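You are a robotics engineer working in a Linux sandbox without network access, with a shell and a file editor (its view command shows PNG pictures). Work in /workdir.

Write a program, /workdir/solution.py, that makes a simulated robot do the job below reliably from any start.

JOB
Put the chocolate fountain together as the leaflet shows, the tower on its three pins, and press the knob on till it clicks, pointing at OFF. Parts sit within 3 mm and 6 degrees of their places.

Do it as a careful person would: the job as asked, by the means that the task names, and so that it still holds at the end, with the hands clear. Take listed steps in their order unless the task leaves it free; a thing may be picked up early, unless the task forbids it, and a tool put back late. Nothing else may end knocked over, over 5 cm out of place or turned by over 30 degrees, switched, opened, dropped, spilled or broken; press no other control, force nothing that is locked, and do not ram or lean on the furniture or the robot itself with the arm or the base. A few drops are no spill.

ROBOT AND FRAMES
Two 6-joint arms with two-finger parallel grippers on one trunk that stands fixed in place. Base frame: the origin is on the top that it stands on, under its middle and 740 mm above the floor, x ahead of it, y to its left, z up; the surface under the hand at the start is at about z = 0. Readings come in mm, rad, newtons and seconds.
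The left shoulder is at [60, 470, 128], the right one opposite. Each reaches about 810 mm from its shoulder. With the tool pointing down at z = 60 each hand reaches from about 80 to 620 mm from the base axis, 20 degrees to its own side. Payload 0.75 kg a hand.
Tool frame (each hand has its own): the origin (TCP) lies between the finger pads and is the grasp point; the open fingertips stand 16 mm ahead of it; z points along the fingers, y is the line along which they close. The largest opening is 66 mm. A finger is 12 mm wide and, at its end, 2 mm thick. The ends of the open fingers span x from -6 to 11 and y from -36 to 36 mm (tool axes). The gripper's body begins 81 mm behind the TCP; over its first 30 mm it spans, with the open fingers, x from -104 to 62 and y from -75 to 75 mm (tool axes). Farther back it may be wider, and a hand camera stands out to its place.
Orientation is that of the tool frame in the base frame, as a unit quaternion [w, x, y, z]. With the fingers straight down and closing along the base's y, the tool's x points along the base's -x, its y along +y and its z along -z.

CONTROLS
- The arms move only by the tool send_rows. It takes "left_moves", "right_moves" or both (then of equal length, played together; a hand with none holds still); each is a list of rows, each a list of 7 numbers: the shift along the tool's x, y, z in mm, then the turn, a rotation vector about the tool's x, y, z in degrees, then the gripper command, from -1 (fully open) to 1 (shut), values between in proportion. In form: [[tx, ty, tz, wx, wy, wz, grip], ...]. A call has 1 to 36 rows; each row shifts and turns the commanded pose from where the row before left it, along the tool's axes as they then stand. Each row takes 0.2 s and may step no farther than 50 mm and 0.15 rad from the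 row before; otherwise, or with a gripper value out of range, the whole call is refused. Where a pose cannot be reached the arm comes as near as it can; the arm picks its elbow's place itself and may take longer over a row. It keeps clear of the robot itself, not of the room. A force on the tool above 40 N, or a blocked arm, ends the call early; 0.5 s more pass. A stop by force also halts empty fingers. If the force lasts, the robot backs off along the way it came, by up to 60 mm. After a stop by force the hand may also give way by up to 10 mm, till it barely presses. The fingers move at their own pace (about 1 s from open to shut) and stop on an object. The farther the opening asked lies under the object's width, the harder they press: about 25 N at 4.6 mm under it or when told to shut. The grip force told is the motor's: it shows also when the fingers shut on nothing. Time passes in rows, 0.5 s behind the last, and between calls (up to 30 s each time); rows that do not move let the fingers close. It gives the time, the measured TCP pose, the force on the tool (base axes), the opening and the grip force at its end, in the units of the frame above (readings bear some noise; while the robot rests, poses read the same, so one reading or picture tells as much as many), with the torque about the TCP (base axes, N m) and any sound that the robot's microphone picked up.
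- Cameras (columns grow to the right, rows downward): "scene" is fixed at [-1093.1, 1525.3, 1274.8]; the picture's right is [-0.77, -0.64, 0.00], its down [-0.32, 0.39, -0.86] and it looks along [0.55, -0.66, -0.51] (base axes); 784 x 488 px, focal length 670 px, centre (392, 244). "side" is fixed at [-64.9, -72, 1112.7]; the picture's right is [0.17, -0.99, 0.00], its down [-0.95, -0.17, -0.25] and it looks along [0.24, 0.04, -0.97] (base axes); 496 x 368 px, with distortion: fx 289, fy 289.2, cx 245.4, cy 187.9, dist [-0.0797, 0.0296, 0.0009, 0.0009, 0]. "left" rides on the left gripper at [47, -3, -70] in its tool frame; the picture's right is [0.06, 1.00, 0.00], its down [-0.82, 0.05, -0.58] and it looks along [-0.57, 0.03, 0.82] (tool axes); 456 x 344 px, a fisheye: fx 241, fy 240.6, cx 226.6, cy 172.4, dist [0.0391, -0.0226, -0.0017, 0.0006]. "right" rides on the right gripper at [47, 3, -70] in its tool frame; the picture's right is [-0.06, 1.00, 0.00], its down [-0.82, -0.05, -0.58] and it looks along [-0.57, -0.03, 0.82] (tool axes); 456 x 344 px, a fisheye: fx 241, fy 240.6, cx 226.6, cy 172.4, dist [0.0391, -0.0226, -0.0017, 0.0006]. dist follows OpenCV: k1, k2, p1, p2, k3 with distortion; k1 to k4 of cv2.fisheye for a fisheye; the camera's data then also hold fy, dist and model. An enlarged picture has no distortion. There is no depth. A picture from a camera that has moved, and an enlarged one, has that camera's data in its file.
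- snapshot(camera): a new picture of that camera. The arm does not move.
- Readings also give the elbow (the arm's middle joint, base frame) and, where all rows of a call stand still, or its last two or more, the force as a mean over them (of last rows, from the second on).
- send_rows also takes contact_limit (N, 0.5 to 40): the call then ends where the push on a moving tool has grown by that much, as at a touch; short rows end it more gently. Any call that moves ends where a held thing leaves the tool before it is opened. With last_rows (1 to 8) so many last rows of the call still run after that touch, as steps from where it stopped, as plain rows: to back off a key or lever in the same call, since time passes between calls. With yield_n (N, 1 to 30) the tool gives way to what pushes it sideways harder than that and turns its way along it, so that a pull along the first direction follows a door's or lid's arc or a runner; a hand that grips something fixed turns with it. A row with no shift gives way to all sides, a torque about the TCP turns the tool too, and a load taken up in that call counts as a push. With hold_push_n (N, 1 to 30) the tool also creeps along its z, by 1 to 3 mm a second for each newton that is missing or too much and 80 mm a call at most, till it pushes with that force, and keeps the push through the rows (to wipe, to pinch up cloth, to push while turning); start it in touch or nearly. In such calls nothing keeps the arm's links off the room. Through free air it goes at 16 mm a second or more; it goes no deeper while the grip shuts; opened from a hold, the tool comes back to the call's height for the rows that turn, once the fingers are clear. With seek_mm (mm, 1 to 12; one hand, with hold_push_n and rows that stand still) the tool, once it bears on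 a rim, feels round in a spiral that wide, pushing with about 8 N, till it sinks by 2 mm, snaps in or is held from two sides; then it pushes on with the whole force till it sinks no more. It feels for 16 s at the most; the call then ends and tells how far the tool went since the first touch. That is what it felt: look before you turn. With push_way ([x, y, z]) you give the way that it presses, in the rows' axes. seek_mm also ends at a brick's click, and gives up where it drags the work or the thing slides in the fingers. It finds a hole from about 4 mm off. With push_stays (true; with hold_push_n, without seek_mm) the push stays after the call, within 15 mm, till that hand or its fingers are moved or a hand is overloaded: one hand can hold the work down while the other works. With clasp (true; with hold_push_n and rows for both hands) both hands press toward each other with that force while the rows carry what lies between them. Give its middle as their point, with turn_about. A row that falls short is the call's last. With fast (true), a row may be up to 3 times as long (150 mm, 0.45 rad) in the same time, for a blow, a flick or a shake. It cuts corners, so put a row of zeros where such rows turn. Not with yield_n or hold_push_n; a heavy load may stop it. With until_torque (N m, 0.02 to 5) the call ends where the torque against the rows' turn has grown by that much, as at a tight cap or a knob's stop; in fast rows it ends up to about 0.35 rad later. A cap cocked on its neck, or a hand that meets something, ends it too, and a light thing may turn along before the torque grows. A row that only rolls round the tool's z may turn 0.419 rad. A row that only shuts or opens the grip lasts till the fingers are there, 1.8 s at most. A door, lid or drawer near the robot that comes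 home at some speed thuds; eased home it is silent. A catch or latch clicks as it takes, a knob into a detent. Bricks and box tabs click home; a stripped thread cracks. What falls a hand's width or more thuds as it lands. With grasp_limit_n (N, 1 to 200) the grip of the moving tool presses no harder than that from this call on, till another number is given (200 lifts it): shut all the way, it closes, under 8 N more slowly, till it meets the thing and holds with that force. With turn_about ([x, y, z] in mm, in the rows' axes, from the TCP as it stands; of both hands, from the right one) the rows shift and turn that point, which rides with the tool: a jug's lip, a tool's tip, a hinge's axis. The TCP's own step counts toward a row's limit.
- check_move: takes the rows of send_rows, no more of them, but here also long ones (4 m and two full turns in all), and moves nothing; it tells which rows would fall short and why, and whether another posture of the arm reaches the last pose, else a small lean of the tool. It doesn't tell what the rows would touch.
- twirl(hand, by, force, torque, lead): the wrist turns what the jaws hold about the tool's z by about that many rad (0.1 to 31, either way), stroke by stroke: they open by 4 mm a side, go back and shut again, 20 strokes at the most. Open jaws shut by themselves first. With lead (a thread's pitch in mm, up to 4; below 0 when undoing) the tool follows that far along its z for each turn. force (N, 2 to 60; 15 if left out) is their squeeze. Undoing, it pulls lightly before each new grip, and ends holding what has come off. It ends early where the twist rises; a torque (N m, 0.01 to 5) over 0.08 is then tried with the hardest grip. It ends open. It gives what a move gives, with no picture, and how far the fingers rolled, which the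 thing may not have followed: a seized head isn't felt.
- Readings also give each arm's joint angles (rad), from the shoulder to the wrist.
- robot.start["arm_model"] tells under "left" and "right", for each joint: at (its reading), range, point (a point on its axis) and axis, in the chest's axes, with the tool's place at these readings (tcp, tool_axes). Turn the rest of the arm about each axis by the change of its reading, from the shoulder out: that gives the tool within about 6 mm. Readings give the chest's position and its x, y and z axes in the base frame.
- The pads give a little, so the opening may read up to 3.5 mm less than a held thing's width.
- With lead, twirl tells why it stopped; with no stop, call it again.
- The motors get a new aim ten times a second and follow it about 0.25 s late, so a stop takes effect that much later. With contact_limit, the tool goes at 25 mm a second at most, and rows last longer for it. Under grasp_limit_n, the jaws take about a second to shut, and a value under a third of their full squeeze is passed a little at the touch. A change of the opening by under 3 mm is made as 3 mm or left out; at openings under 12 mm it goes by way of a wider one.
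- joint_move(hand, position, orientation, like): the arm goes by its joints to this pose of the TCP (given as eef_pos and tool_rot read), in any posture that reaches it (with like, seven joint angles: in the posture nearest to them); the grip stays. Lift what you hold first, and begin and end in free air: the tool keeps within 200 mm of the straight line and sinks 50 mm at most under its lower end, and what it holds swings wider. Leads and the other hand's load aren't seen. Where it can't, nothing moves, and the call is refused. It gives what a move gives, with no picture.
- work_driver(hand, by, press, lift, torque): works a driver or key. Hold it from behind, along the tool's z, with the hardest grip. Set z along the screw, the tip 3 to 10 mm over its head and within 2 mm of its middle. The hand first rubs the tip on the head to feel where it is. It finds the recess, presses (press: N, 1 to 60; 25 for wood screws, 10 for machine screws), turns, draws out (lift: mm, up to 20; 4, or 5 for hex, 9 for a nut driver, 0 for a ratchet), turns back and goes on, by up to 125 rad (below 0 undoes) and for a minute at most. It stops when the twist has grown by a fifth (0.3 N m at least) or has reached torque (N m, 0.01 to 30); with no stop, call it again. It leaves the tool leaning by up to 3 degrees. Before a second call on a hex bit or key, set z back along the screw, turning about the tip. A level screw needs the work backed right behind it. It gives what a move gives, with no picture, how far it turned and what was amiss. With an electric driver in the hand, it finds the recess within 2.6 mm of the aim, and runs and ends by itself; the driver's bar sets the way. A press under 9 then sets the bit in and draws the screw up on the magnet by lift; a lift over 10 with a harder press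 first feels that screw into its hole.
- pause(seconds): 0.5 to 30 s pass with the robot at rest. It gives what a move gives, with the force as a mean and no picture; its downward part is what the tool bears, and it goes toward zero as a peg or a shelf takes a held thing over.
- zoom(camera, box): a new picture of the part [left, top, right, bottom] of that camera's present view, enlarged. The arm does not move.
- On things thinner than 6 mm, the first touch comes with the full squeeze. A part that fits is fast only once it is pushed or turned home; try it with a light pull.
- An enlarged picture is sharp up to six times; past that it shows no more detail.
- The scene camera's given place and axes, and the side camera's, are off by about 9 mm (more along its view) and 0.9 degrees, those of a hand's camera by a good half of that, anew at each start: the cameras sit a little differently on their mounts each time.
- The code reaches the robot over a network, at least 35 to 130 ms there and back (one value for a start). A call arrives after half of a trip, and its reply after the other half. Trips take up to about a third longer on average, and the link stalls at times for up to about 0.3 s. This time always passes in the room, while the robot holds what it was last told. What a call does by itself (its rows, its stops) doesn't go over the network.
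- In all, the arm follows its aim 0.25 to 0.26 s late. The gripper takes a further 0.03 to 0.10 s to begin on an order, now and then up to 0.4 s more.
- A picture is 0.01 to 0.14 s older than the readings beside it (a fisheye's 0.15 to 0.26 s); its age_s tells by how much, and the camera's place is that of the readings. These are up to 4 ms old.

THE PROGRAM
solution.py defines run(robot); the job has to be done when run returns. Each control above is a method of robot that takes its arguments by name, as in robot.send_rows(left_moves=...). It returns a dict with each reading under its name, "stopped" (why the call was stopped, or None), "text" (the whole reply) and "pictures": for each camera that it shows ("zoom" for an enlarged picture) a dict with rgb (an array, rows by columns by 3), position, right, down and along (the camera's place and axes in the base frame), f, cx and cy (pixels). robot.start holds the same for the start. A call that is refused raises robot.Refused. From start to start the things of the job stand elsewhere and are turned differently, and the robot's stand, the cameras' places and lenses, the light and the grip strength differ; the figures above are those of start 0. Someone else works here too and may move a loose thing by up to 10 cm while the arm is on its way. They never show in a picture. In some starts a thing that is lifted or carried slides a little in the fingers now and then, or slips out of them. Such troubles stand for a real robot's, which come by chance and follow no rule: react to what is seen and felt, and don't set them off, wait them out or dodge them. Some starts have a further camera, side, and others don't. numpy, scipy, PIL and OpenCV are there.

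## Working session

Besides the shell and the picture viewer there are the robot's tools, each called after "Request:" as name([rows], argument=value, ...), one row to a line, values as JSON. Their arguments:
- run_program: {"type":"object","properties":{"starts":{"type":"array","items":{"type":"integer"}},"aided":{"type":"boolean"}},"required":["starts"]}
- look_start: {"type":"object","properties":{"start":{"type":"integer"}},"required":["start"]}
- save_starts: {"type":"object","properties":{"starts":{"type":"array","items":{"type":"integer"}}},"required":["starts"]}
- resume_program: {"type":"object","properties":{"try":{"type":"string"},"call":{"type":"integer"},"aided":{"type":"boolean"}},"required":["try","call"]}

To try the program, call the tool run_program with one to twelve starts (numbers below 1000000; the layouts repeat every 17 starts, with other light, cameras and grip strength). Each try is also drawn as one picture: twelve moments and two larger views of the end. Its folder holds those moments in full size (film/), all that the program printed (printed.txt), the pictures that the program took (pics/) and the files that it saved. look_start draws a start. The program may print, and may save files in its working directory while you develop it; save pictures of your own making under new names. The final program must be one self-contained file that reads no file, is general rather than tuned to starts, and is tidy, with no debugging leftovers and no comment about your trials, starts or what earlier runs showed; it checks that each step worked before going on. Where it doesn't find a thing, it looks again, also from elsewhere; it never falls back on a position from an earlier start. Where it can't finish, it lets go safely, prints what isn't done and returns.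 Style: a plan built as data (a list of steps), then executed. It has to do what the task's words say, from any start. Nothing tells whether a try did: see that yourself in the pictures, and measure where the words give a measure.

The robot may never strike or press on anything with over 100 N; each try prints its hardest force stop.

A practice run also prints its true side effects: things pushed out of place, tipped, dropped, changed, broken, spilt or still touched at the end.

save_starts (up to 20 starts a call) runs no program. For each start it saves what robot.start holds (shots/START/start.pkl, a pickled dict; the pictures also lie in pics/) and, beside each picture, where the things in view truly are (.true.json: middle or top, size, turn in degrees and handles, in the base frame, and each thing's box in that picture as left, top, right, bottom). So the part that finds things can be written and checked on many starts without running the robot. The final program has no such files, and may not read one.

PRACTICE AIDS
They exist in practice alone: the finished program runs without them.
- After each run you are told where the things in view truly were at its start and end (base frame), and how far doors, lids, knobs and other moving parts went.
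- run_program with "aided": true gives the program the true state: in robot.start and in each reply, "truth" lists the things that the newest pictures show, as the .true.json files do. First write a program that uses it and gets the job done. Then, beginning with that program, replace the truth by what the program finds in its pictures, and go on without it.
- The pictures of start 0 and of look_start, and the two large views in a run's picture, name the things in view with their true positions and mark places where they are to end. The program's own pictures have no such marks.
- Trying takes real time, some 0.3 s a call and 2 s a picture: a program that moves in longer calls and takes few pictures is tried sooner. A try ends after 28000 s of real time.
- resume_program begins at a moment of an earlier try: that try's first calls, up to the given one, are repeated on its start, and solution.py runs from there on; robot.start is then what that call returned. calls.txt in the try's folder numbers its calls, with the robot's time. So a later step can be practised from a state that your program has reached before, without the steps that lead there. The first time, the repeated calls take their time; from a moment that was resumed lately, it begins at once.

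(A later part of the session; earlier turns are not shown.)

View /workdir/v/a.png

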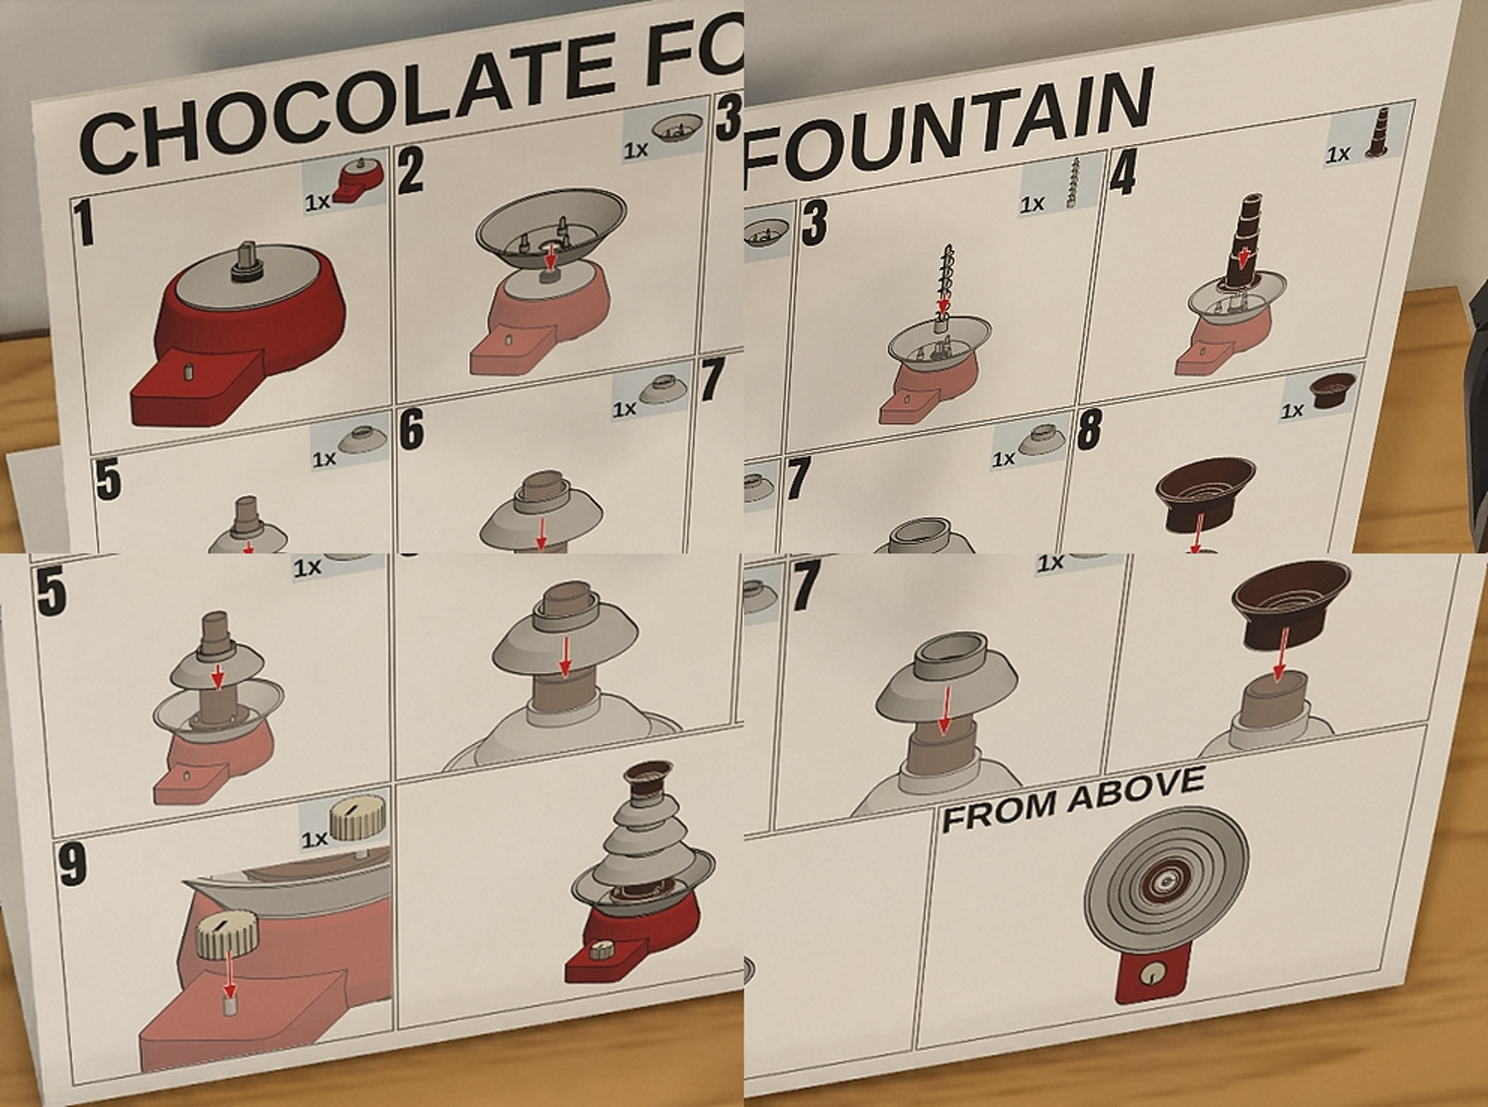

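View /workdir/v/b.png

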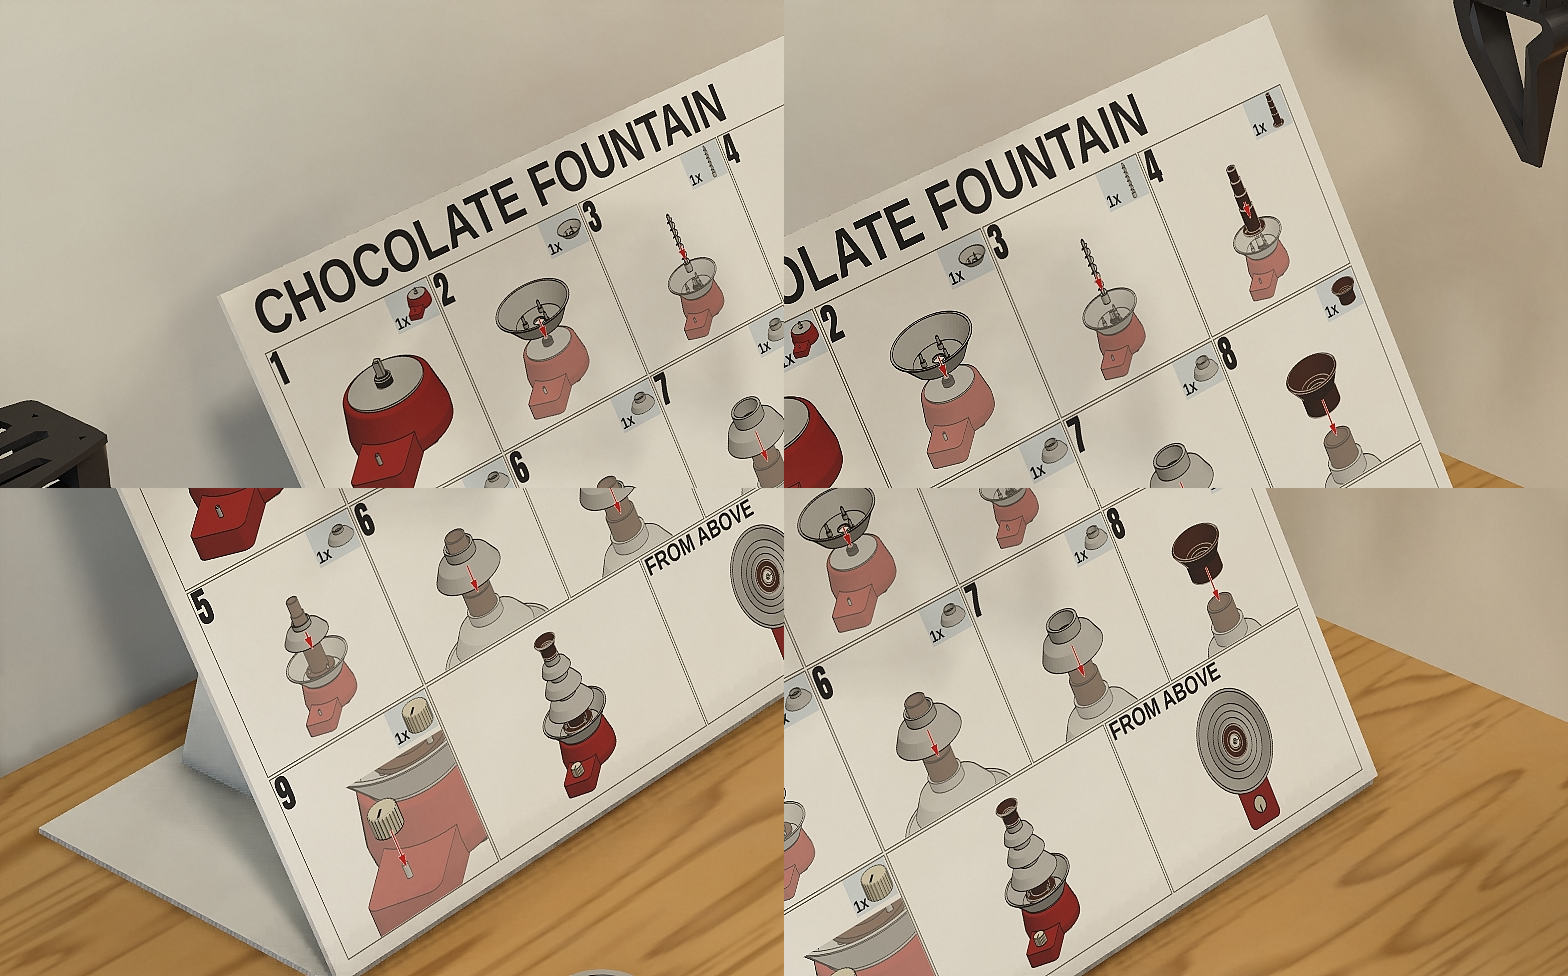

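```bash
cd /workdir
cat > solution.py <<'EOF'
import numpy as np, cv2, pickle
from scipy.spatial.transform import Rotation as Rot
np.set_printoptions(precision=2,suppress=True,linewidth=200)
def pose(r,h):
    T=np.eye(4); q=r[h+'_tool_rot']; T[:3,:3]=Rot.from_quat([q[1],q[2],q[3],q[0]]).as_matrix(); T[:3,3]=r[h+'_eef_pos']; return T
def step(row):
    T=np.eye(4); T[:3,:3]=Rot.from_rotvec(np.radians(row[3:6])).as_matrix(); T[:3,3]=row[:3]; return T
def run(robot):
    h='left'
    C=pose(robot.start,h)
    def go(rows,label,**k):
        nonlocal C
        r=robot.send_rows(left_moves=rows,**k)
        for row in rows: C=C@step(row)
        M=pose(r,h)
        print(label,'t',r['time_s'],'cmd',C[:3,3],'err',M[:3,3]-C[:3,3],'rot',np.degrees(Rot.from_matrix(M[:3,:3]@C[:3,:3].T).as_rotvec()),'F',r[h+'_ft_force'],r['stopped'],r[h+'_finger_gap'])
        return r
    for i in range(3): go([[0,0,0,0,0,0,-1]],'zero')
    go([[0,0,25,0,0,0,-1]]*4,'down100')
    for i in range(3): go([[0,0,0,0,0,0,-1]],'zero')
    for ax in range(3):
        for s in (1,-1):
            for i in range(6):
                row=[0,0,0,0,0,0,-1]; row[ax]=s*0.7
                go([row],f'ax{ax} {s}')
    go([[20,0,0,0,0,0,-1]]*3,'x60')
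    go([[-20,0,0,0,0,0,-1]]*3,'x-60')
    go([[0,-30,0,0,0,0,-1]]*5,'y-150')
    go([[0,30,0,0,0,0,-1]]*1,'y30')
    go([[0,0,0,0,5,0,-1]]*4,'ry20')
    go([[0,0,0,0,-5,0,-1]]*4,'ry-20')
    go([[0,0,0,5,0,0,-1]]*4,'rx20')
    go([[0,0,0,-5,0,0,-1]]*4,'rx-20')
    go([[0,0,0,0,0,5,-1]]*4,'rz20')
    go([[0,0,0,0,0,-5,-1]]*4,'rz-20')
    go([[0,0,0,0,0,0,-1]]*8,'wait')
    go([[20,0,0,0,0,0,-1]]*3,'x60')
    go([[0,30,0,0,0,0,-1]]*1,'y30')
    r=go([[0,0,10,0,0,0,1]]*30,'touch',contact_limit=8)
    print(r['text'])
    C=pose(r,h)
    for i in range(2): go([[0,0,0,0,0,0,1]],'zero')
    for i in range(5): go([[0,0,2,0,0,0,1]],'press')
    for i in range(8): go([[0,0,-3,0,0,0,1]],'up')
EOF
```

```text
(no output)
```

Request:
run_program(starts=[2])

```text
start 2: the program ran to its end; ended at 73 s after 72 calls; force stops 0; side effects: none; picture: runs/004_start2/film.png
truly, at the start (base frame, mm): fountain basin middle [280.0, 441.0, 17.0], turned 172.0 degrees; fountain auger middle [553.0, 274.0, 92.0], turned -115.0 degrees; fountain tower middle [459.0, 413.0, 83.0], turned 47.0 degrees; large fountain tier middle [313.0, -31.0, 19.0], turned -77.0 degrees; middle fountain tier middle [569.0, 140.0, 17.0], turned 106.0 degrees; small fountain tier middle [460.0, -11.0, 15.0], turned 57.0 degrees; fountain crown middle [452.0, -204.0, 14.0], turned 49.0 degrees; fountain knob middle [186.0, 228.0, 9.0], turned -91.0 degrees; leaflet middle [658.0, -216.0, 133.0], turned -86.0 degrees; fountain base middle [373.0, 150.0, 45.0], turned -90.0 degrees; auger stand middle [553.0, 274.0, 13.0], turned -115.0 degrees
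truly, at the end (base frame, mm): fountain basin middle [280.0, 441.0, 17.0], turned 172.0 degrees; fountain auger middle [553.0, 274.0, 92.0], turned -115.0 degrees; fountain tower middle [459.0, 413.0, 83.0], turned 47.0 degrees; large fountain tier middle [313.0, -31.0, 19.0], turned -77.0 degrees; middle fountain tier middle [569.0, 140.0, 17.0], turned 106.0 degrees; small fountain tier middle [460.0, -11.0, 15.0], turned 57.0 degrees; fountain crown middle [452.0, -204.0, 14.0], turned 49.0 degrees; fountain knob middle [186.0, 228.0, 9.0], turned -91.0 degrees; fountain base middle [373.0, 150.0, 45.0], turned -90.0 degrees; auger stand middle [553.0, 274.0, 13.0], turned -115.0 degrees; leaflet middle [658.0, -216.0, 133.0], turned -86.0 degrees
5]
left_wrist_torque: [-0.24, -0.19, 0.0]
left_finger_gap: 0.0
left_gripper_force: 24.7
left_joint angles: [0.888, 0.019, 0.0, 2.328, -0.003, 0.794, 0.89]
left_elbow: [101.2, 419.1, 426.8]
right_eef_pos: [396.1, -470.3, 204.9]
right_tool_rot: [-0.004, 0.001, 1.0, -0.004]
right_ft_force: [0.6, -0.3, -0.6]
right_wrist_torque: [0.04, 0.01, 0.01]
right_finger_gap: 65.9
right_gripper_force: 0.1
right_joint angles: [0.003, -0.07, 0.0, 1.73, -0.007, 1.489, 0.003]
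right_elbow: [98.9, -470.1, 431.0]
left joints allow a turn about the tool's z of: [3.84, -2.094]
chest position: [-0.0, 0.1, 128.1]
chest axes: [[1.0, 0.0, 0.0], [0.0, 1.0, 0.0], [0.0, 0.0, 1.0]]
stopped in row 26 (left hand): the force on the tool changed by as much as was asked; the commanded pose now lies on the row's line, as far along as the tool got
zero t 62.1 cmd [236.4 253.6  16.6] err [ 0.5 -1.   0. ] rot [-0.34 -0.11 -0.  ] F [1.1, -2.4, 3.8] None 0.0
zero t 62.8 cmd [236.4 253.6  16.6] err [ 0.5 -1.   0. ] rot [-0.34 -0.11 -0.  ] F [2.0, -1.9, 4.4] None 0.0
press t 63.6 cmd [236.4 253.6  14.6] err [ 0.5 -1.   2. ] rot [-0.34 -0.11 -0.  ] F [-0.3, 0.7, 7.2] None 0.0
press t 64.3 cmd [236.41 253.61  12.6 ] err [ 0.39 -1.01  3.9 ] rot [-0.34 -0.11 -0.  ] F [-2.5, 1.8, 19.8] None 0.0
press t 65.2 cmd [236.41 253.61  10.6 ] err [ 0.39 -1.01  5.8 ] rot [-0.57 -0.23 -0.  ] F [-3.7, 3.3, 26.7] None 0.0
press t 66.0 cmd [236.42 253.62   8.6 ] err [ 0.38 -1.02  7.8 ] rot [-0.57 -0.23 -0.  ] F [-6.4, 7.1, 27.2] None 0.0
press t 66.7 cmd [236.42 253.62   6.6 ] err [ 0.38 -1.02  9.8 ] rot [-0.57 -0.23 -0.  ] F [-6.3, 9.0, 36.2] None 0.0
up t 67.5 cmd [236.41 253.61   9.6 ] err [ 0.39 -1.01  6.8 ] rot [-0.57 -0.23 -0.  ] F [-6.1, 8.8, 30.7] None 0.0
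up t 68.2 cmd [236.41 253.61  12.6 ] err [ 0.39 -1.01  3.9 ] rot [-0.57 -0.23 -0.  ] F [-5.6, 6.4, 17.0] None 0.0
up t 69.0 cmd [236.4 253.6  15.6] err [ 0.4 -1.   1. ] rot [-0.57 -0.23 -0.  ] F [-3.6, 3.3, 3.4] None 0.0
up t 69.9 cmd [236.4 253.6  18.6] err [-0.5  0.1 -2. ] rot [-0.11  0.11  0.  ] F [-0.9, 1.2, -2.6] None 0.0
up t 70.7 cmd [236.39 253.59  21.6 ] err [-1.49  1.61 -4.8 ] rot [0.23 0.46 0.  ] F [-0.7, 0.2, -5.4] None 0.0
up t 71.4 cmd [236.38 253.58  24.6 ] err [-2.58  2.72 -7.1 ] rot [0.8 0.8 0. ] F [-1.4, 1.0, -7.7] None 0.0
up t 72.2 cmd [236.38 253.58  27.6 ] err [-2.48  2.62 -7.9 ] rot [0.92 0.8  0.  ] F [-0.7, 1.3, -8.5] None 0.0
up t 72.9 cmd [236.37 253.57  30.6 ] err [-2.97  3.23 -7.8 ] rot [0.92 0.8  0.  ] F [-0.6, 1.5, -8.2] None 0.0
```

```bash
cd /workdir; cat runs/004*/printed.txt | grep -v '^right\|^chest' | cut -c1-200
```

```text
zero t 0.8 cmd [296.6 343.3 358.7] err [0. 0. 0.] rot [0. 0. 0.] F [-0.4, -0.3, 0.2] None 65.9
zero t 1.5 cmd [296.6 343.3 358.7] err [0. 0. 0.] rot [0. 0. 0.] F [0.0, -0.9, 1.5] None 65.9
zero t 2.3 cmd [296.6 343.3 358.7] err [0. 0. 0.] rot [0. 0. 0.] F [0.1, 0.6, 0.4] None 65.9
down100 t 3.6 cmd [295.8 343.9 258.7] err [ 2.6 -1.5 -1.8] rot [0.23 0.46 0.  ] F [7.8, -3.6, 6.3] None 65.9
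zero t 4.4 cmd [295.8 343.9 258.7] err [ 2.5 -1.1 -2.7] rot [0.23 0.46 0.  ] F [8.8, -5.5, 4.9] None 65.9
zero t 5.1 cmd [295.8 343.9 258.7] err [ 2.4 -1.  -2.8] rot [0.23 0.46 0.  ] F [7.8, -4.3, 4.6] None 65.9
zero t 5.9 cmd [295.8 343.9 258.7] err [ 2.4 -0.9 -2.9] rot [0.23 0.46 0.  ] F [7.4, -4.3, 4.9] None 65.9
ax0 1 t 6.7 cmd [295.1  343.9  258.71] err [ 3.   -0.9  -2.91] rot [0.23 0.46 0.  ] F [7.1, -2.8, 3.3] None 65.9
ax0 1 t 7.4 cmd [294.4  343.9  258.72] err [ 3.   -0.3  -2.52] rot [0.11 0.46 0.  ] F [8.0, -4.3, 5.5] None 65.9
ax0 1 t 8.2 cmd [293.7  343.9  258.72] err [ 2.7  -0.7  -2.92] rot [ 0.23  0.46 -0.11] F [8.2, -4.2, 5.6] None 65.9
ax0 1 t 8.9 cmd [293.   343.9  258.73] err [ 3.1  -0.6  -2.53] rot [ 0.11  0.34 -0.11] F [8.1, -4.6, 5.1] None 65.9
ax0 1 t 9.7 cmd [292.3  343.9  258.73] err [ 3.4  -0.5  -3.03] rot [ 0.11  0.46 -0.11] F [8.8, -4.9, 6.9] None 65.9
ax0 1 t 10.4 cmd [291.6  343.9  258.74] err [ 3.1  -0.6  -3.34] rot [ 0.11  0.46 -0.11] F [8.4, -3.9, 6.1] None 65.9
ax0 -1 t 11.2 cmd [292.3  343.9  258.73] err [ 2.3  -0.6  -3.43] rot [ 0.11  0.46 -0.11] F [6.7, -2.6, 2.8] None 65.9
ax0 -1 t 11.9 cmd [293.   343.9  258.73] err [ 1.5  -0.5  -3.43] rot [ 0.11  0.46 -0.11] F [4.5, -2.7, 0.7] None 65.9
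ax0 -1 t 12.7 cmd [293.7  343.9  258.72] err [ 0.8  -0.5  -3.32] rot [ 0.11  0.46 -0.11] F [4.5, -3.0, 0.7] None 65.9
ax0 -1 t 13.5 cmd [294.4  343.9  258.72] err [ 0.1  -0.5  -3.22] rot [ 0.11  0.46 -0.11] F [0.1, -0.9, -1.3] None 65.9
ax0 -1 t 14.2 cmd [295.1  343.9  258.71] err [-0.3   0.2  -2.91] rot [0.11 0.34 0.  ] F [0.6, -2.0, -1.6] None 65.9
ax0 -1 t 15.0 cmd [295.8 343.9 258.7] err [-0.9  0.2 -2.8] rot [0.11 0.34 0.  ] F [-0.5, -0.6, -1.0] None 65.9
ax1 1 t 15.8 cmd [295.8  344.6  258.71] err [-0.6   0.   -2.71] rot [0.11 0.34 0.  ] F [-0.7, -0.2, -0.8] None 65.9
ax1 1 t 16.5 cmd [295.8  345.3  258.71] err [-0.    0.   -2.81] rot [0.11 0.34 0.  ] F [2.3, -2.4, 0.8] None 65.9
ax1 1 t 17.3 cmd [295.8  346.   258.72] err [ 0.1  -0.1  -2.62] rot [-0.    0.34  0.  ] F [1.5, -1.8, 0.1] None 65.9
ax1 1 t 18.0 cmd [295.8  346.7  258.72] err [ 0.4  -0.3  -2.52] rot [-0.    0.23  0.  ] F [0.6, -0.6, -0.3] None 65.9
ax1 1 t 18.8 cmd [295.8  347.4  258.73] err [ 1.   -0.6  -2.43] rot [-0.    0.23  0.  ] F [3.6, -1.8, 0.6] None 65.9
ax1 1 t 19.5 cmd [295.8  348.1  258.73] err [ 1.   -1.1  -2.43] rot [-0.    0.23  0.  ] F [3.5, -2.8, 0.9] None 65.9
ax1 -1 t 20.3 cmd [295.8  347.4  258.73] err [ 1.   -0.4  -2.43] rot [-0.    0.23  0.  ] F [3.7, -1.9, 2.2] None 65.9
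ax1 -1 t 21.1 cmd [295.8  346.7  258.72] err [ 0.9   0.2  -2.32] rot [-0.    0.23  0.  ] F [2.4, -0.1, 0.1] None 65.9
ax1 -1 t 21.8 cmd [295.8  346.   258.72] err [ 0.9   0.9  -2.32] rot [-0.    0.23  0.  ] F [1.4, -0.1, 0.1] None 65.9
ax1 -1 t 22.6 cmd [295.8  345.3  258.71] err [ 0.1   0.6  -2.31] rot [-0.    0.23 -0.11] F [-0.2, 1.8, -2.6] None 65.9
ax1 -1 t 23.3 cmd [295.8  344.6  258.71] err [ 0.1   1.2  -2.21] rot [-0.    0.11 -0.11] F [-1.4, 0.9, -1.4] None 65.9
ax1 -1 t 24.1 cmd [295.8 343.9 258.7] err [ 0.1  1.7 -2.1] rot [-0.    0.11 -0.11] F [-0.6, 0.3, -2.4] None 65.9
ax2 1 t 24.8 cmd [295.79 343.9  258.01] err [ 0.01  1.5  -1.31] rot [-0.    0.11 -0.11] F [0.0, 0.8, -0.7] None 65.9
ax2 1 t 25.6 cmd [295.79 343.91 257.31] err [ 0.51  1.09 -0.41] rot [-0.    0.   -0.11] F [1.4, 0.2, 1.7] None 65.9
ax2 1 t 26.3 cmd [295.78 343.91 256.61] err [0.52 0.99 0.19] rot [-0.    0.   -0.11] F [1.5, -0.4, 2.1] None 65.9
ax2 1 t 27.1 cmd [295.78 343.92 255.91] err [1.02 0.68 0.79] rot [-0.12 -0.11 -0.11] F [4.8, -1.7, 5.4] None 65.9
ax2 1 t 27.9 cmd [295.77 343.92 255.21] err [1.43 0.28 0.89] rot [-0.23 -0.23 -0.11] F [4.7, -2.4, 5.4] None 65.9
ax2 1 t 28.6 cmd [295.77 343.93 254.51] err [1.23 0.37 0.79] rot [-0.12 -0.11 -0.11] F [5.1, -1.6, 5.4] None 65.9
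ax2 -1 t 29.4 cmd [295.77 343.92 255.21] err [ 1.13  0.38 -0.11] rot [-0.12 -0.11 -0.11] F [3.2, -0.7, 1.9] None 65.9
ax2 -1 t 30.1 cmd [295.78 343.92 255.91] err [ 1.02  0.38 -0.81] rot [-0.12 -0.11 -0.11] F [1.3, -1.0, 1.4] None 65.9
ax2 -1 t 30.9 cmd [295.78 343.91 256.61] err [ 1.02  0.29 -1.51] rot [-0.12 -0.11 -0.11] F [-0.4, 1.3, -1.4] None 65.9
ax2 -1 t 31.6 cmd [295.79 343.91 257.31] err [ 0.71  0.39 -2.11] rot [-0.12 -0.11 -0.11] F [0.4, 1.0, -3.1] None 65.9
ax2 -1 t 32.4 cmd [295.79 343.9  258.01] err [ 0.71  0.3  -2.71] rot [-0.12 -0.11 -0.11] F [-0.3, 0.9, -2.1] None 65.9
ax2 -1 t 33.1 cmd [295.8 343.9 258.7] err [ 0.1  0.5 -3.2] rot [-0.    0.   -0.11] F [-3.0, 3.1, -6.4] None 65.9
x60 t 34.3 cmd [235.8  343.9  259.18] err [ 4.6  -1.9  -0.78] rot [-0.23 -0.23 -0.11] F [6.9, -4.7, 4.2] None 65.9
x-60 t 35.5 cmd [295.8 343.9 258.7] err [-4.6  1.7 -0.5] rot [0. 0. 0.] F [-6.6, 2.9, -5.9] None 65.9
y-150 t 37.1 cmd [295.8  193.9  257.81] err [-1.3   2.   -0.31] rot [-0.12 -0.34 -0.12] F [-6.5, 8.5, -7.7] None 65.9
y30 t 37.9 cmd [295.8  223.9  257.99] err [ 2.1  -4.3  -5.89] rot [0.92 0.57 0.11] F [8.3, -9.1, 6.3] None 65.9
ry20 t 39.4 cmd [295.8  223.9  257.99] err [-0.9   0.4   0.51] rot [ 0.24 -0.65  0.01] F [-7.4, 6.4, -5.3] None 65.9
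ry-20 t 40.8 cmd [295.8  223.9  257.99] err [ 3.2  -2.1  -5.59] rot [ 1.03  0.92 -0.35] F [8.6, -7.3, 6.0] None 65.9
rx20 t 42.3 cmd [295.8  223.9  257.99] err [ 2.3  -2.3  -4.89] rot [1.01 0.71 0.02] F [8.5, -6.5, 5.1] None 65.9
rx-20 t 43.6 cmd [295.8  223.9  257.99] err [-0.8   1.2  -0.39] rot [-0.34 -0.11  0.  ] F [-6.6, 6.6, -7.5] None 65.9
rz20 t 45.0 cmd [295.8  223.9  257.99] err [-0.6   1.2  -0.19] rot [ 0.17 -0.2   0.3 ] F [-2.6, 3.2, -0.8] None 65.9
rz-20 t 46.3 cmd [295.8  223.9  257.99] err [-0.7   0.9  -0.19] rot [ 0.23 -0.23 -0.46] F [0.3, 1.2, 1.1] None 65.9
wait t 48.5 cmd [295.8  223.9  257.99] err [-0.7   0.9  -0.29] rot [ 0.23 -0.23 -0.35] F [-0.6, 1.0, 0.5] None 65.9
x60 t 49.6 cmd [235.8  223.9  258.47] err [ 3.7  -2.   -4.77] rot [1.03 0.23 0.11] F [6.2, -7.5, 6.0] None 65.9
y30 t 50.4 cmd [235.8  253.9  258.65] err [ 1.5  -3.6  -4.15] rot [ 0.8   0.23 -0.  ] F [6.1, -8.3, 5.4] None 65.9
touch t 61.3 cmd [233.4  255.7  -41.34] err [ 3.   -2.1  57.94] rot [-0.23 -0.57 -0.  ] F [-2.2, 4.7, -1.5] stopped in row 26 (left hand): the force on the tool changed by as much as was asked; the co
time_s: 61.3
left_eef_pos: [236.4, 253.6, 16.6]
left_tool_rot: [0.001, 0.0, 1.0, 0.001]
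left_ft_force: [-2.2, 4.7, -1.5]
left_wrist_torque: [-0.24, -0.19, 0.0]
left_finger_gap: 0.0
left_gripper_force: 24.7
left_joint angles: [0.888, 0.019, 0.0, 2.328, -0.003, 0.794, 0.89]
left_elbow: [101.2, 419.1, 426.8]
left joints allow a turn about the tool's z of: [3.84, -2.094]
stopped in row 26 (left hand): the force on the tool changed by as much as was asked; the commanded pose now lies on the row's line, as far along as the tool got
zero t 62.1 cmd [236.4 253.6  16.6] err [ 0.5 -1.   0. ] rot [-0.34 -0.11 -0.  ] F [1.1, -2.4, 3.8] None 0.0
zero t 62.8 cmd [236.4 253.6  16.6] err [ 0.5 -1.   0. ] rot [-0.34 -0.11 -0.  ] F [2.0, -1.9, 4.4] None 0.0
press t 63.6 cmd [236.4 253.6  14.6] err [ 0.5 -1.   2. ] rot [-0.34 -0.11 -0.  ] F [-0.3, 0.7, 7.2] None 0.0
press t 64.3 cmd [236.41 253.61  12.6 ] err [ 0.39 -1.01  3.9 ] rot [-0.34 -0.11 -0.  ] F [-2.5, 1.8, 19.8] None 0.0
press t 65.2 cmd [236.41 253.61  10.6 ] err [ 0.39 -1.01  5.8 ] rot [-0.57 -0.23 -0.  ] F [-3.7, 3.3, 26.7] None 0.0
press t 66.0 cmd [236.42 253.62   8.6 ] err [ 0.38 -1.02  7.8 ] rot [-0.57 -0.23 -0.  ] F [-6.4, 7.1, 27.2] None 0.0
press t 66.7 cmd [236.42 253.62   6.6 ] err [ 0.38 -1.02  9.8 ] rot [-0.57 -0.23 -0.  ] F [-6.3, 9.0, 36.2] None 0.0
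up t 67.5 cmd [236.41 253.61   9.6 ] err [ 0.39 -1.01  6.8 ] rot [-0.57 -0.23 -0.  ] F [-6.1, 8.8, 30.7] None 0.0
up t 68.2 cmd [236.41 253.61  12.6 ] err [ 0.39 -1.01  3.9 ] rot [-0.57 -0.23 -0.  ] F [-5.6, 6.4, 17.0] None 0.0
up t 69.0 cmd [236.4 253.6  15.6] err [ 0.4 -1.   1. ] rot [-0.57 -0.23 -0.  ] F [-3.6, 3.3, 3.4] None 0.0
up t 69.9 cmd [236.4 253.6  18.6] err [-0.5  0.1 -2. ] rot [-0.11  0.11  0.  ] F [-0.9, 1.2, -2.6] None 0.0
up t 70.7 cmd [236.39 253.59  21.6 ] err [-1.49  1.61 -4.8 ] rot [0.23 0.46 0.  ] F [-0.7, 0.2, -5.4] None 0.0
up t 71.4 cmd [236.38 253.58  24.6 ] err [-2.58  2.72 -7.1 ] rot [0.8 0.8 0. ] F [-1.4, 1.0, -7.7] None 0.0
up t 72.2 cmd [236.38 253.58  27.6 ] err [-2.48  2.62 -7.9 ] rot [0.92 0.8  0.  ] F [-0.7, 1.3, -8.5] None 0.0
up t 72.9 cmd [236.37 253.57  30.6 ] err [-2.97  3.23 -7.8 ] rot [0.92 0.8  0.  ] F [-0.6, 1.5, -8.2] None 0.0
```

```bash
mkdir -p /workdir/dev; cd /workdir; cat > dev/kin.py <<'EOF'
import numpy as np, cv2
np.set_printoptions(precision=2,suppress=True,linewidth=200)
def rot(v):
    return cv2.Rodrigues(np.asarray(v,float).reshape(3))[0]
from scipy.spatial.transform import Rotation as Rot
def rotvec(R): return Rot.from_matrix(R).as_rotvec()
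def Rx(a): c,s=np.cos(a),np.sin(a); return np.array([[1,0,0],[0,c,-s],[0,s,c]])
def Ry(a): c,s=np.cos(a),np.sin(a); return np.array([[c,0,s],[0,1,0],[-s,0,c]])
def Rz(a): c,s=np.cos(a),np.sin(a); return np.array([[c,-s,0],[s,c,0],[0,0,1]])
def frame(p=(0,0,0),R=np.eye(3)):
    T=np.eye(4); T[:3,:3]=R; T[:3,3]=p; return T
inv=np.linalg.inv
def pose(r,h):
    q=r[h+'_tool_rot']; return frame(r[h+'_eef_pos'],Rot.from_quat([q[1],q[2],q[3],q[0]]).as_matrix())
def wrap(a): return (a+np.pi)%(2*np.pi)-np.pi
L1=np.hypot(60,300); E1=np.arctan2(300,60); L2=300.; L3=199.7
LO=np.array([-3.05433,-1.81514,0.03491,-3.05433,-1.8326,-3.05433]); HI=np.array([3.05433,1.22173,3.10669,3.05433,2.19911,3.05433])
SH={'left':np.array([60,470,128.]),'right':np.array([60,-470,128.])}
SG={'left':np.array([-1,1,1,-1,1,-1]),'right':np.ones(6)}
def joints(r,h): return np.array(r[h+'_joint angles'])[[0,1,3,4,5,6]]*SG[h]
def fk(h,q):
    R1=Rz(q[0]); el=SH[h]+R1@Ry(q[1])@[60,0,300]
    R3=R1@Ry(q[1]+q[2]-np.pi/2); w=el+R3[:,0]*L2
    R=R3@Rx(q[3])@Ry(q[4])@Rx(q[5])@Ry(np.pi/2)
    return frame(w+R[:,2]*L3,R)
def ik(h,T,near=None):
    w=T[:3,3]-T[:3,2]*L3-SH[h]
    d=np.linalg.norm(w)
    if d>L1+L2-1e-6: return None
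    q0=np.arctan2(w[1],w[0]); e=np.arctan2(w[2],np.hypot(w[0],w[1]))
    q1=E1-e-np.arccos((L1**2+d*d-L2**2)/(2*L1*d))
    q2=np.pi/2-q1-e+np.arccos((L2**2+d*d-L1**2)/(2*L2*d))
    W=(Rz(q0)@Ry(q1+q2-np.pi/2)).T@T[:3,:3]@Ry(-np.pi/2)
    q4=np.arccos(np.clip(W[0,0],-1,1)); q3=np.arctan2(W[1,0],-W[2,0]); q5=np.arctan2(W[0,1],W[0,2])
    a=np.array([q0,q1,q2,q3,q4,q5]); b=np.array([q0,q1,q2,wrap(q3+np.pi),-q4,wrap(q5+np.pi)])
    if near is not None and np.abs(b-near).sum()<np.abs(a-near).sum(): return b
    return a
def tool(az,tilt,roll=0):
    "az: azimuth of finger direction, tilt from straight down, roll about tool z (deg)"
    return Rz(np.radians(az))@Ry(np.pi-np.radians(tilt))@Rz(np.radians(roll))
def ok(q,m=0.03): return q is not None and (q>LO+m).all() and (q<HI-m).all()
EOF
python3 -c "
import sys; sys.path.insert(0,'dev')
from kin import *
import pickle
for s in range(0,17,2):
    d=pickle.load(open(f'shots/{s}/start.pkl','rb'))
    for h in ('left','right'):
        m=d['arm_model'][h]
        q=np.array(m['at'])[[0,1,3,4,5,6]]*SG[h]
        F=fk(h,q); M=pose(d,h)
        print(s,h,F[:3,3]-M[:3,3],F[:3,3]-[0,0,128]-m['tcp'],np.degrees(rotvec(F[:3,:3]@M[:3,:3].T)),(ik(h,M)-q)*1000)
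"
```

```text
0 left [ 0.21 -0.08  0.  ] [ 0.31 -0.28  0.  ] [ 0.06  0.07 -0.  ] [-0.16 -1.87  2.44 -0.1  -2.21 -0.2 ]
0 right [ 0.19  0.19 -0.07] [ 0.19  0.29 -0.17] [-0.08  0.07  0.09] [ 0.17 -3.02  4.67 -0.2  -3.51  1.67]
2 left [ 0.32 -0.18  0.09] [ 0.32 -0.18  0.09] [-0.06 -0.05 -0.08] [-0.4  -0.47  0.81  0.61  1.   -1.63]
2 right [0.27 0.08 0.  ] [ 0.37 -0.02  0.1 ] [0.08 0.08 0.09] [ 0.58 -1.78  2.02 -1.37 -1.64  2.3 ]
4 left [ 0.25 -0.32  0.03] [ 0.25 -0.32  0.03] [ 0.   -0.01 -0.04] [ 0.41 -1.34  1.6  -0.1  -0.21 -0.26]
4 right [ 0.14  0.41 -0.19] [ 0.04  0.31 -0.19] [-0.06  0.12  0.07] [ 0.4  -5.03  8.15 -1.39 -5.06  1.14]
6 left [ 0.4  -0.31 -0.15] [ 0.3  -0.31  0.05] [-0.04 -0.01 -0.06] [-0.24 -1.18  0.75  0.41  0.98 -1.09]
6 right [ 0.23  0.17 -0.37] [ 0.13  0.27 -0.27] [0.03 0.02 0.  ] [ 0.43 -0.61 -0.2  -0.48  1.07  0.3 ]
8 left [ 0.12 -0.28 -0.17] [ 0.22 -0.28 -0.17] [ 0.05  0.13 -0.07] [-0.41 -2.85  3.82  1.35 -3.   -1.42]
8 right [ 0.3   0.51 -0.2 ] [ 0.1   0.31 -0.1 ] [-0.02  0.04  0.03] [-0.06 -2.65  3.   -0.32 -1.15  0.36]
10 left [ 0.14 -0.23  0.18] [ 0.24 -0.23  0.08] [-0.05  0.15 -0.08] [-1.15 -2.13  2.89  2.37 -2.34 -1.77]
10 right [ 0.47 -0.11  0.13] [ 0.37 -0.01  0.03] [0.02 0.03 0.02] [ 0.49 -1.81  2.47 -0.26 -1.13  0.86]
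12 left [ 0.36 -0.17 -0.02] [ 0.36 -0.27 -0.02] [-0.08  0.05  0.01] [-0.94 -1.39  1.66  1.64 -0.33 -0.64]
12 right [ 0.22  0.46 -0.26] [ 0.12  0.26 -0.26] [-0.06  0.07  0.02] [ 0.22 -9.77 17.66 -0.67 -9.31  0.32]
14 left [ 0.25 -0.12  0.02] [ 0.35 -0.22  0.02] [-0.08  0.11 -0.06] [-1.17 -1.78  2.25  2.13 -1.65 -1.97]
14 right [-0.07  0.28 -0.21] [ 0.13  0.28 -0.21] [-0.01  0.06 -0.02] [-0.05 -1.81  2.45 -0.87 -1.2  -0.61]
16 left [ 0.11 -0.32  0.13] [ 0.31 -0.32  0.03] [ 0.07  0.07 -0.04] [ 0.67 -2.21  3.08 -0.29 -2.56 -0.07]
16 right [ 0.07  0.37 -0.4 ] [ 0.07  0.27 -0.3 ] [0.01 0.17 0.05] [ 0.85 -3.42  4.74 -2.85 -2.41  0.81]
```

```bash
cd /workdir; sed -i 's/L2=300.;/L2=299.7;/' dev/kin.py; cat > dev/rig.py <<'EOF'
from kin import *
import pickle
CAM={h:frame([47,s*3,-70],np.array([[-s*0.06,1,0],[-0.82,-s*0.05,-0.58],[-0.57,-s*0.03,0.82]]).T) for h,s in (('left',-1),('right',1))}
def campose(p): return frame(p['position'],np.array([p['right'],p['down'],p['along']]).T)
def proj(p,X,C=None):
    C=campose(p) if C is None else C
    P=(np.atleast_2d(X)-C[:3,3])@C[:3,:3]
    if p.get('model')=='fisheye':
        r=np.hypot(P[:,0],P[:,1])+1e-9; t=np.arctan2(r,P[:,2]); k=p['dist']
        d=t*(1+k[0]*t**2+k[1]*t**4+k[2]*t**6+k[3]*t**8); xy=P[:,:2]*(d/r)[:,None]
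    else:
        xy=P[:,:2]/P[:,2:]
        if 'dist' in p:
            k=p['dist']; r2=(xy**2).sum(1); xy=xy*(1+k[0]*r2+k[1]*r2**2)[:,None]
    return xy*[p['f'],p.get('fy',p['f'])]+[p['cx'],p['cy']]
class Rig:
    def __init__(s,robot):
        s.r=robot; s.last=robot.start; s.C={h:pose(robot.start,h) for h in SH}; s.g={h:-1 for h in SH}; s.log=[]; s.pics=[]
        s.P=dict(robot.start['pictures'])
        s.cam={h:inv(s.C[h])@campose(s.P[h]) for h in SH}
    def rows(s,h,Ts,**k):
        rows=[]; C=s.C[h]
        for T in Ts:
            D=inv(C)@T; rows.append(list(map(float,D[:3,3]))+list(map(float,np.degrees(rotvec(D[:3,:3]))))+[float(s.g[h])]); C=T
        for i in range(0,len(rows),36):
            s.last=s.r.send_rows(**{h+'_moves':rows[i:i+36]},**k)
            if s.last['stopped']: print('STOP',s.last['stopped'])
        s.log.append((h,s.C[h],Ts,{k:v for k,v in s.last.items() if k not in('pictures','text')}))
        s.C[h]=C
        return s.last
    def line(s,h,T,mm=30,rad=0.12,**k):
        C=s.C[h]; w=rotvec(T[:3,:3]@C[:3,:3].T); d=T[:3,3]-C[:3,3]
        n=max(1,int(np.ceil(max(np.linalg.norm(d)/mm,np.linalg.norm(w)/rad))))
        return s.rows(h,[frame(C[:3,3]+d*i/n,rot(w*i/n)@C[:3,:3]) for i in range(1,n+1)],**k)
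    def jmove(s,h,T):
        q0=ik(h,s.C[h],joints(s.last,h)); q1=ik(h,T,q0); assert ok(q1),(h,T,q1)
        n=1
        while True:
            Ts=[fk(h,q0+(q1-q0)*i/n) for i in range(n+1)]
            D=[inv(a)@b for a,b in zip(Ts,Ts[1:])]
            if max(max(np.linalg.norm(d[:3,3])/35,np.linalg.norm(rotvec(d[:3,:3]))/0.13) for d in D)<=1: break
            n+=1
        return s.rows(h,Ts[1:])
    def grip(s,h,g,**k): s.g[h]=g; return s.rows(h,[s.C[h]],**k)
    def keep(s,cam,p,tag):
        p=dict(p,cam=cam,tag=tag,read={k:v for k,v in s.last.items() if k not in('pictures','text')},cmd=dict(s.C)); s.pics.append(p); return p
    def snap(s,cam,tag=''):
        return s.keep(cam,s.r.snapshot(camera=cam)['pictures'][cam],tag)
    def zoom(s,cam,X,R,tag=''):
        p=s.P[cam]; C=pose(s.last,cam)@s.cam[cam] if cam in SH else campose(p)
        u,v=proj(p,np.array(X,float),C)[0]; r=max(R*p['f']/np.linalg.norm(X-C[:3,3]),38); H,W=p['rgb'].shape[:2]
        box=[int(max(0,u-r)),int(max(0,v-r)),int(min(W,u+r)),int(min(H,v+r))]
        return s.keep(cam,s.r.zoom(camera=cam,box=box)['pictures']['zoom'],tag)
    def view(s,h,X,az,el,dist,roll=0):
        "tool pose whose camera looks at X; el = angle of the line of sight from straight down"
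        R=tool(az,el-35,roll); c=R@s.cam[h][:3,2]
        return frame(np.array(X)-c*dist-R@s.cam[h][:3,3],R)
    def save(s):
        pickle.dump(dict(log=s.log,pics=s.pics,start=s.r.start),open('data.pkl','wb'))
def azim(h,X): d=np.array(X)-SH[h]; return np.degrees(np.arctan2(d[1],d[0]))
EOF
cat > solution.py <<'EOF'
import sys; sys.path.insert(0,'/workdir/dev')
from rig import *
O=dict(basin=([280,441,17],105),auger=([553,274,92],105),tower=([459,413,83],110),large=([313,-31,19],85),middle=([569,140,17],75),small=([460,-11,15],65),crown=([452,-204,14],50),knob=([186,228,9],45),drum=([410,150,45],100),panel=([300,150,30],60))
def plan(R):
    V=[]
    for h,n,els in [('left','basin',(5,25,40)),('left','tower',(25,45,60)),('left','auger',(30,50,65)),('left','middle',(40,58)),('left','drum',(10,35,55)),('left','panel',(5,25,45)),('left','knob',(5,35)),
                ('right','crown',(10,40,62)),('right','small',(25,45,62)),('right','large',(15,40,60))]:
        for el in els:
            X=np.array(O[n][0],float)
            for dist in (220,260,300,330,360,400,440):
                T=R.view(h,X,azim(h,X),el,dist)
                if T[2,3]>(215 if h=='left' and T[0,3]>370 else 140) and ok(ik(h,T)) and np.hypot(*(T[:2,3]-SH[h][:2]))>170: V.append((h,n,el,T)); break
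            else: print('none',h,n,el)
    return V
def run(robot):
    R=Rig(robot)
    home={h:R.C[h] for h in SH}
    prev='left'
    for h,n,el,T in plan(R):
        if h!=prev:
            R.jmove('left',frame([330,470,250],tool(0,0))); prev=h
        q=ik(h,T); c=R.C[h]
        up=frame((T[:3,3]+c[:3,3])/2,T[:3,:3]); up[2,3]=max(up[2,3],240)
        if ok(ik(h,up)) and np.linalg.norm(T[:3,3]-c[:3,3])>150: R.jmove(h,up)
        R.jmove(h,T); R.rows(h,[T])
        R.snap(h,f'wide {n} {el}'); R.zoom(h,np.array(O[n][0],float),O[n][1]+10,f'{n} {el}')
        if n=='drum': R.zoom(h,np.array([410,150,75.]),30,f'drive {el}')
        if n=='basin': R.zoom(h,np.array([280,441,10.]),50,f'pins {el}')
        if n=='auger': R.zoom(h,np.array([553,274,160.]),30,f'augertop {el}');R.zoom(h,np.array([553,274,25.]),30,f'augerfoot {el}')
        if n=='tower': R.zoom(h,np.array([459,413,10.]),50,f'flange {el}')
    R.save()
EOF
python3 -c "
import solution,pickle
class X: pass
r=X(); r.start=pickle.load(open('shots/2/start.pkl','rb'))
R=solution.Rig(r); print(R.cam)
for h,n,el,T in solution.plan(R): print(h,n,el,T[:3,3])
"
```

```text
{'left': array([[  0.06,  -0.81,  -0.58,  46.76],
       [  1.  ,   0.05,   0.03,  -2.58],
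       [  0.  ,  -0.58,   0.82, -70.04],
       [  0.  ,   0.  ,   0.  ,   1.  ]]), 'right': array([[ -0.06,  -0.82,  -0.57,  46.57],
       [  1.  ,  -0.05,  -0.03,   1.84],
       [ -0.  ,  -0.58,   0.82, -69.64],
       [  0.  ,   0.  ,   0.  ,   1.  ]])}
none left basin 25
none left basin 40
none left drum 10
none left knob 35
none right small 25
left basin 5 [264.82 438.15 151.92]
left tower 25 [381.91 417.8  240.92]
left tower 45 [361.34 422.09 176.92]
left tower 60 [340.58 425.06 148.36]
left auger 30 [466.66 301.7  242.61]
left auger 50 [394.8  328.82 228.14]
left auger 65 [367.36 339.74 180.21]
left middle 40 [412.93 229.84 225.88]
left middle 58 [366.16 260.17 160.09]
left drum 35 [347.59 200.54 154.5 ]
left drum 55 [298.36 243.73 143.26]
left panel 5 [287.35 158.85 164.92]
left panel 25 [260.19 195.06 151.76]
left panel 45 [219.26 247.39 152.06]
left knob 5 [174.96 238.79 143.92]
right crown 10 [ 427.68 -214.13  147.68]
right crown 40 [ 353.19 -263.11  147.45]
right crown 62 [ 243.84 -333.4   141.43]
right small 45 [ 352.59 -122.28  166.14]
right small 62 [ 291.71 -189.19  142.43]
right large 15 [289.77 -60.74 149.92]
right large 40 [ 249.91 -127.31  152.45]
right large 60 [ 184.51 -234.31  154.9 ]
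```

Request:
run_program(starts=[2])

```text
start 2: the program ran to its end; ended at 63 s after 109 calls; force stops 0; side effects: none; picture: runs/005_start2/film.png
truly, at the start (base frame, mm): fountain basin middle [280.0, 441.0, 17.0], turned 172.0 degrees; fountain auger middle [553.0, 274.0, 92.0], turned -115.0 degrees; fountain tower middle [459.0, 413.0, 83.0], turned 47.0 degrees; large fountain tier middle [313.0, -31.0, 19.0], turned -77.0 degrees; middle fountain tier middle [569.0, 140.0, 17.0], turned 106.0 degrees; small fountain tier middle [460.0, -11.0, 15.0], turned 57.0 degrees; fountain crown middle [452.0, -204.0, 14.0], turned 49.0 degrees; fountain knob middle [186.0, 228.0, 9.0], turned -91.0 degrees; leaflet middle [658.0, -216.0, 133.0], turned -86.0 degrees; fountain base middle [373.0, 150.0, 45.0], turned -90.0 degrees; auger stand middle [553.0, 274.0, 13.0], turned -115.0 degrees
truly, at the end (base frame, mm): fountain basin middle [280.0, 441.0, 17.0], turned 172.0 degrees; fountain auger middle [553.0, 274.0, 92.0], turned -115.0 degrees; fountain tower middle [459.0, 413.0, 83.0], turned 47.0 degrees; large fountain tier middle [313.0, -31.0, 19.0], turned -77.0 degrees; middle fountain tier middle [569.0, 140.0, 17.0], turned 106.0 degrees; small fountain tier middle [460.0, -11.0, 15.0], turned 57.0 degrees; fountain crown middle [452.0, -204.0, 14.0], turned 49.0 degrees; fountain knob middle [186.0, 228.0, 9.0], turned -91.0 degrees; auger stand middle [553.0, 274.0, 13.0], turned -115.0 degrees; fountain base middle [373.0, 150.0, 45.0], turned -90.0 degrees
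none left basin 25
none left basin 40
none left drum 10
none left knob 35
none right small 25
```

```bash
cd /workdir; ls runs/005*/ ; cat runs/005*/printed.txt; cat > dev/sheet.py <<'EOF'
import cv2,numpy as np
def sheet(ims,name,cols=4,size=None,labels=None):
    out=[]
    for i,im in enumerate(ims):
        im=np.ascontiguousarray(im)
        if size: 
            s=min(size[0]/im.shape[1],size[1]/im.shape[0]); im=cv2.resize(im,None,fx=s,fy=s,interpolation=cv2.INTER_AREA if s<1 else cv2.INTER_CUBIC)
        out.append(im)
    W=max(i.shape[1] for i in out); H=max(i.shape[0] for i in out)
    rows=(len(out)+cols-1)//cols; S=np.zeros((rows*H,cols*W,3),np.uint8)
    for i,im in enumerate(out):
        y,x=i//cols*H,i%cols*W; S[y:y+im.shape[0],x:x+im.shape[1]]=im
        if labels: cv2.putText(S,str(labels[i]),(x+3,y+14),0,0.45,(0,255,255),1,cv2.LINE_AA)
    cv2.imwrite('/workdir/v/'+name+'.png',S[:,:,::-1])
EOF
python3 -c "
import sys; sys.path.insert(0,'dev')
from sheet import *; import pickle,glob
D=pickle.load(open(glob.glob('runs/005*/data.pkl')[0],'rb'))
P=[(i,p) for i,p in enumerate(D['pics']) if not p['tag'].startswith('wide')]
sheet([p['rgb'] for i,p in P],'a',cols=7,size=(220,220),labels=[f'{i} '+p['tag'] for i,p in P])
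"
```

```text
calls.txt
data.pkl
film
film.png
pics
printed.txt
solution.py
none left basin 25
none left basin 40
none left drum 10
none left knob 35
none right small 25
```

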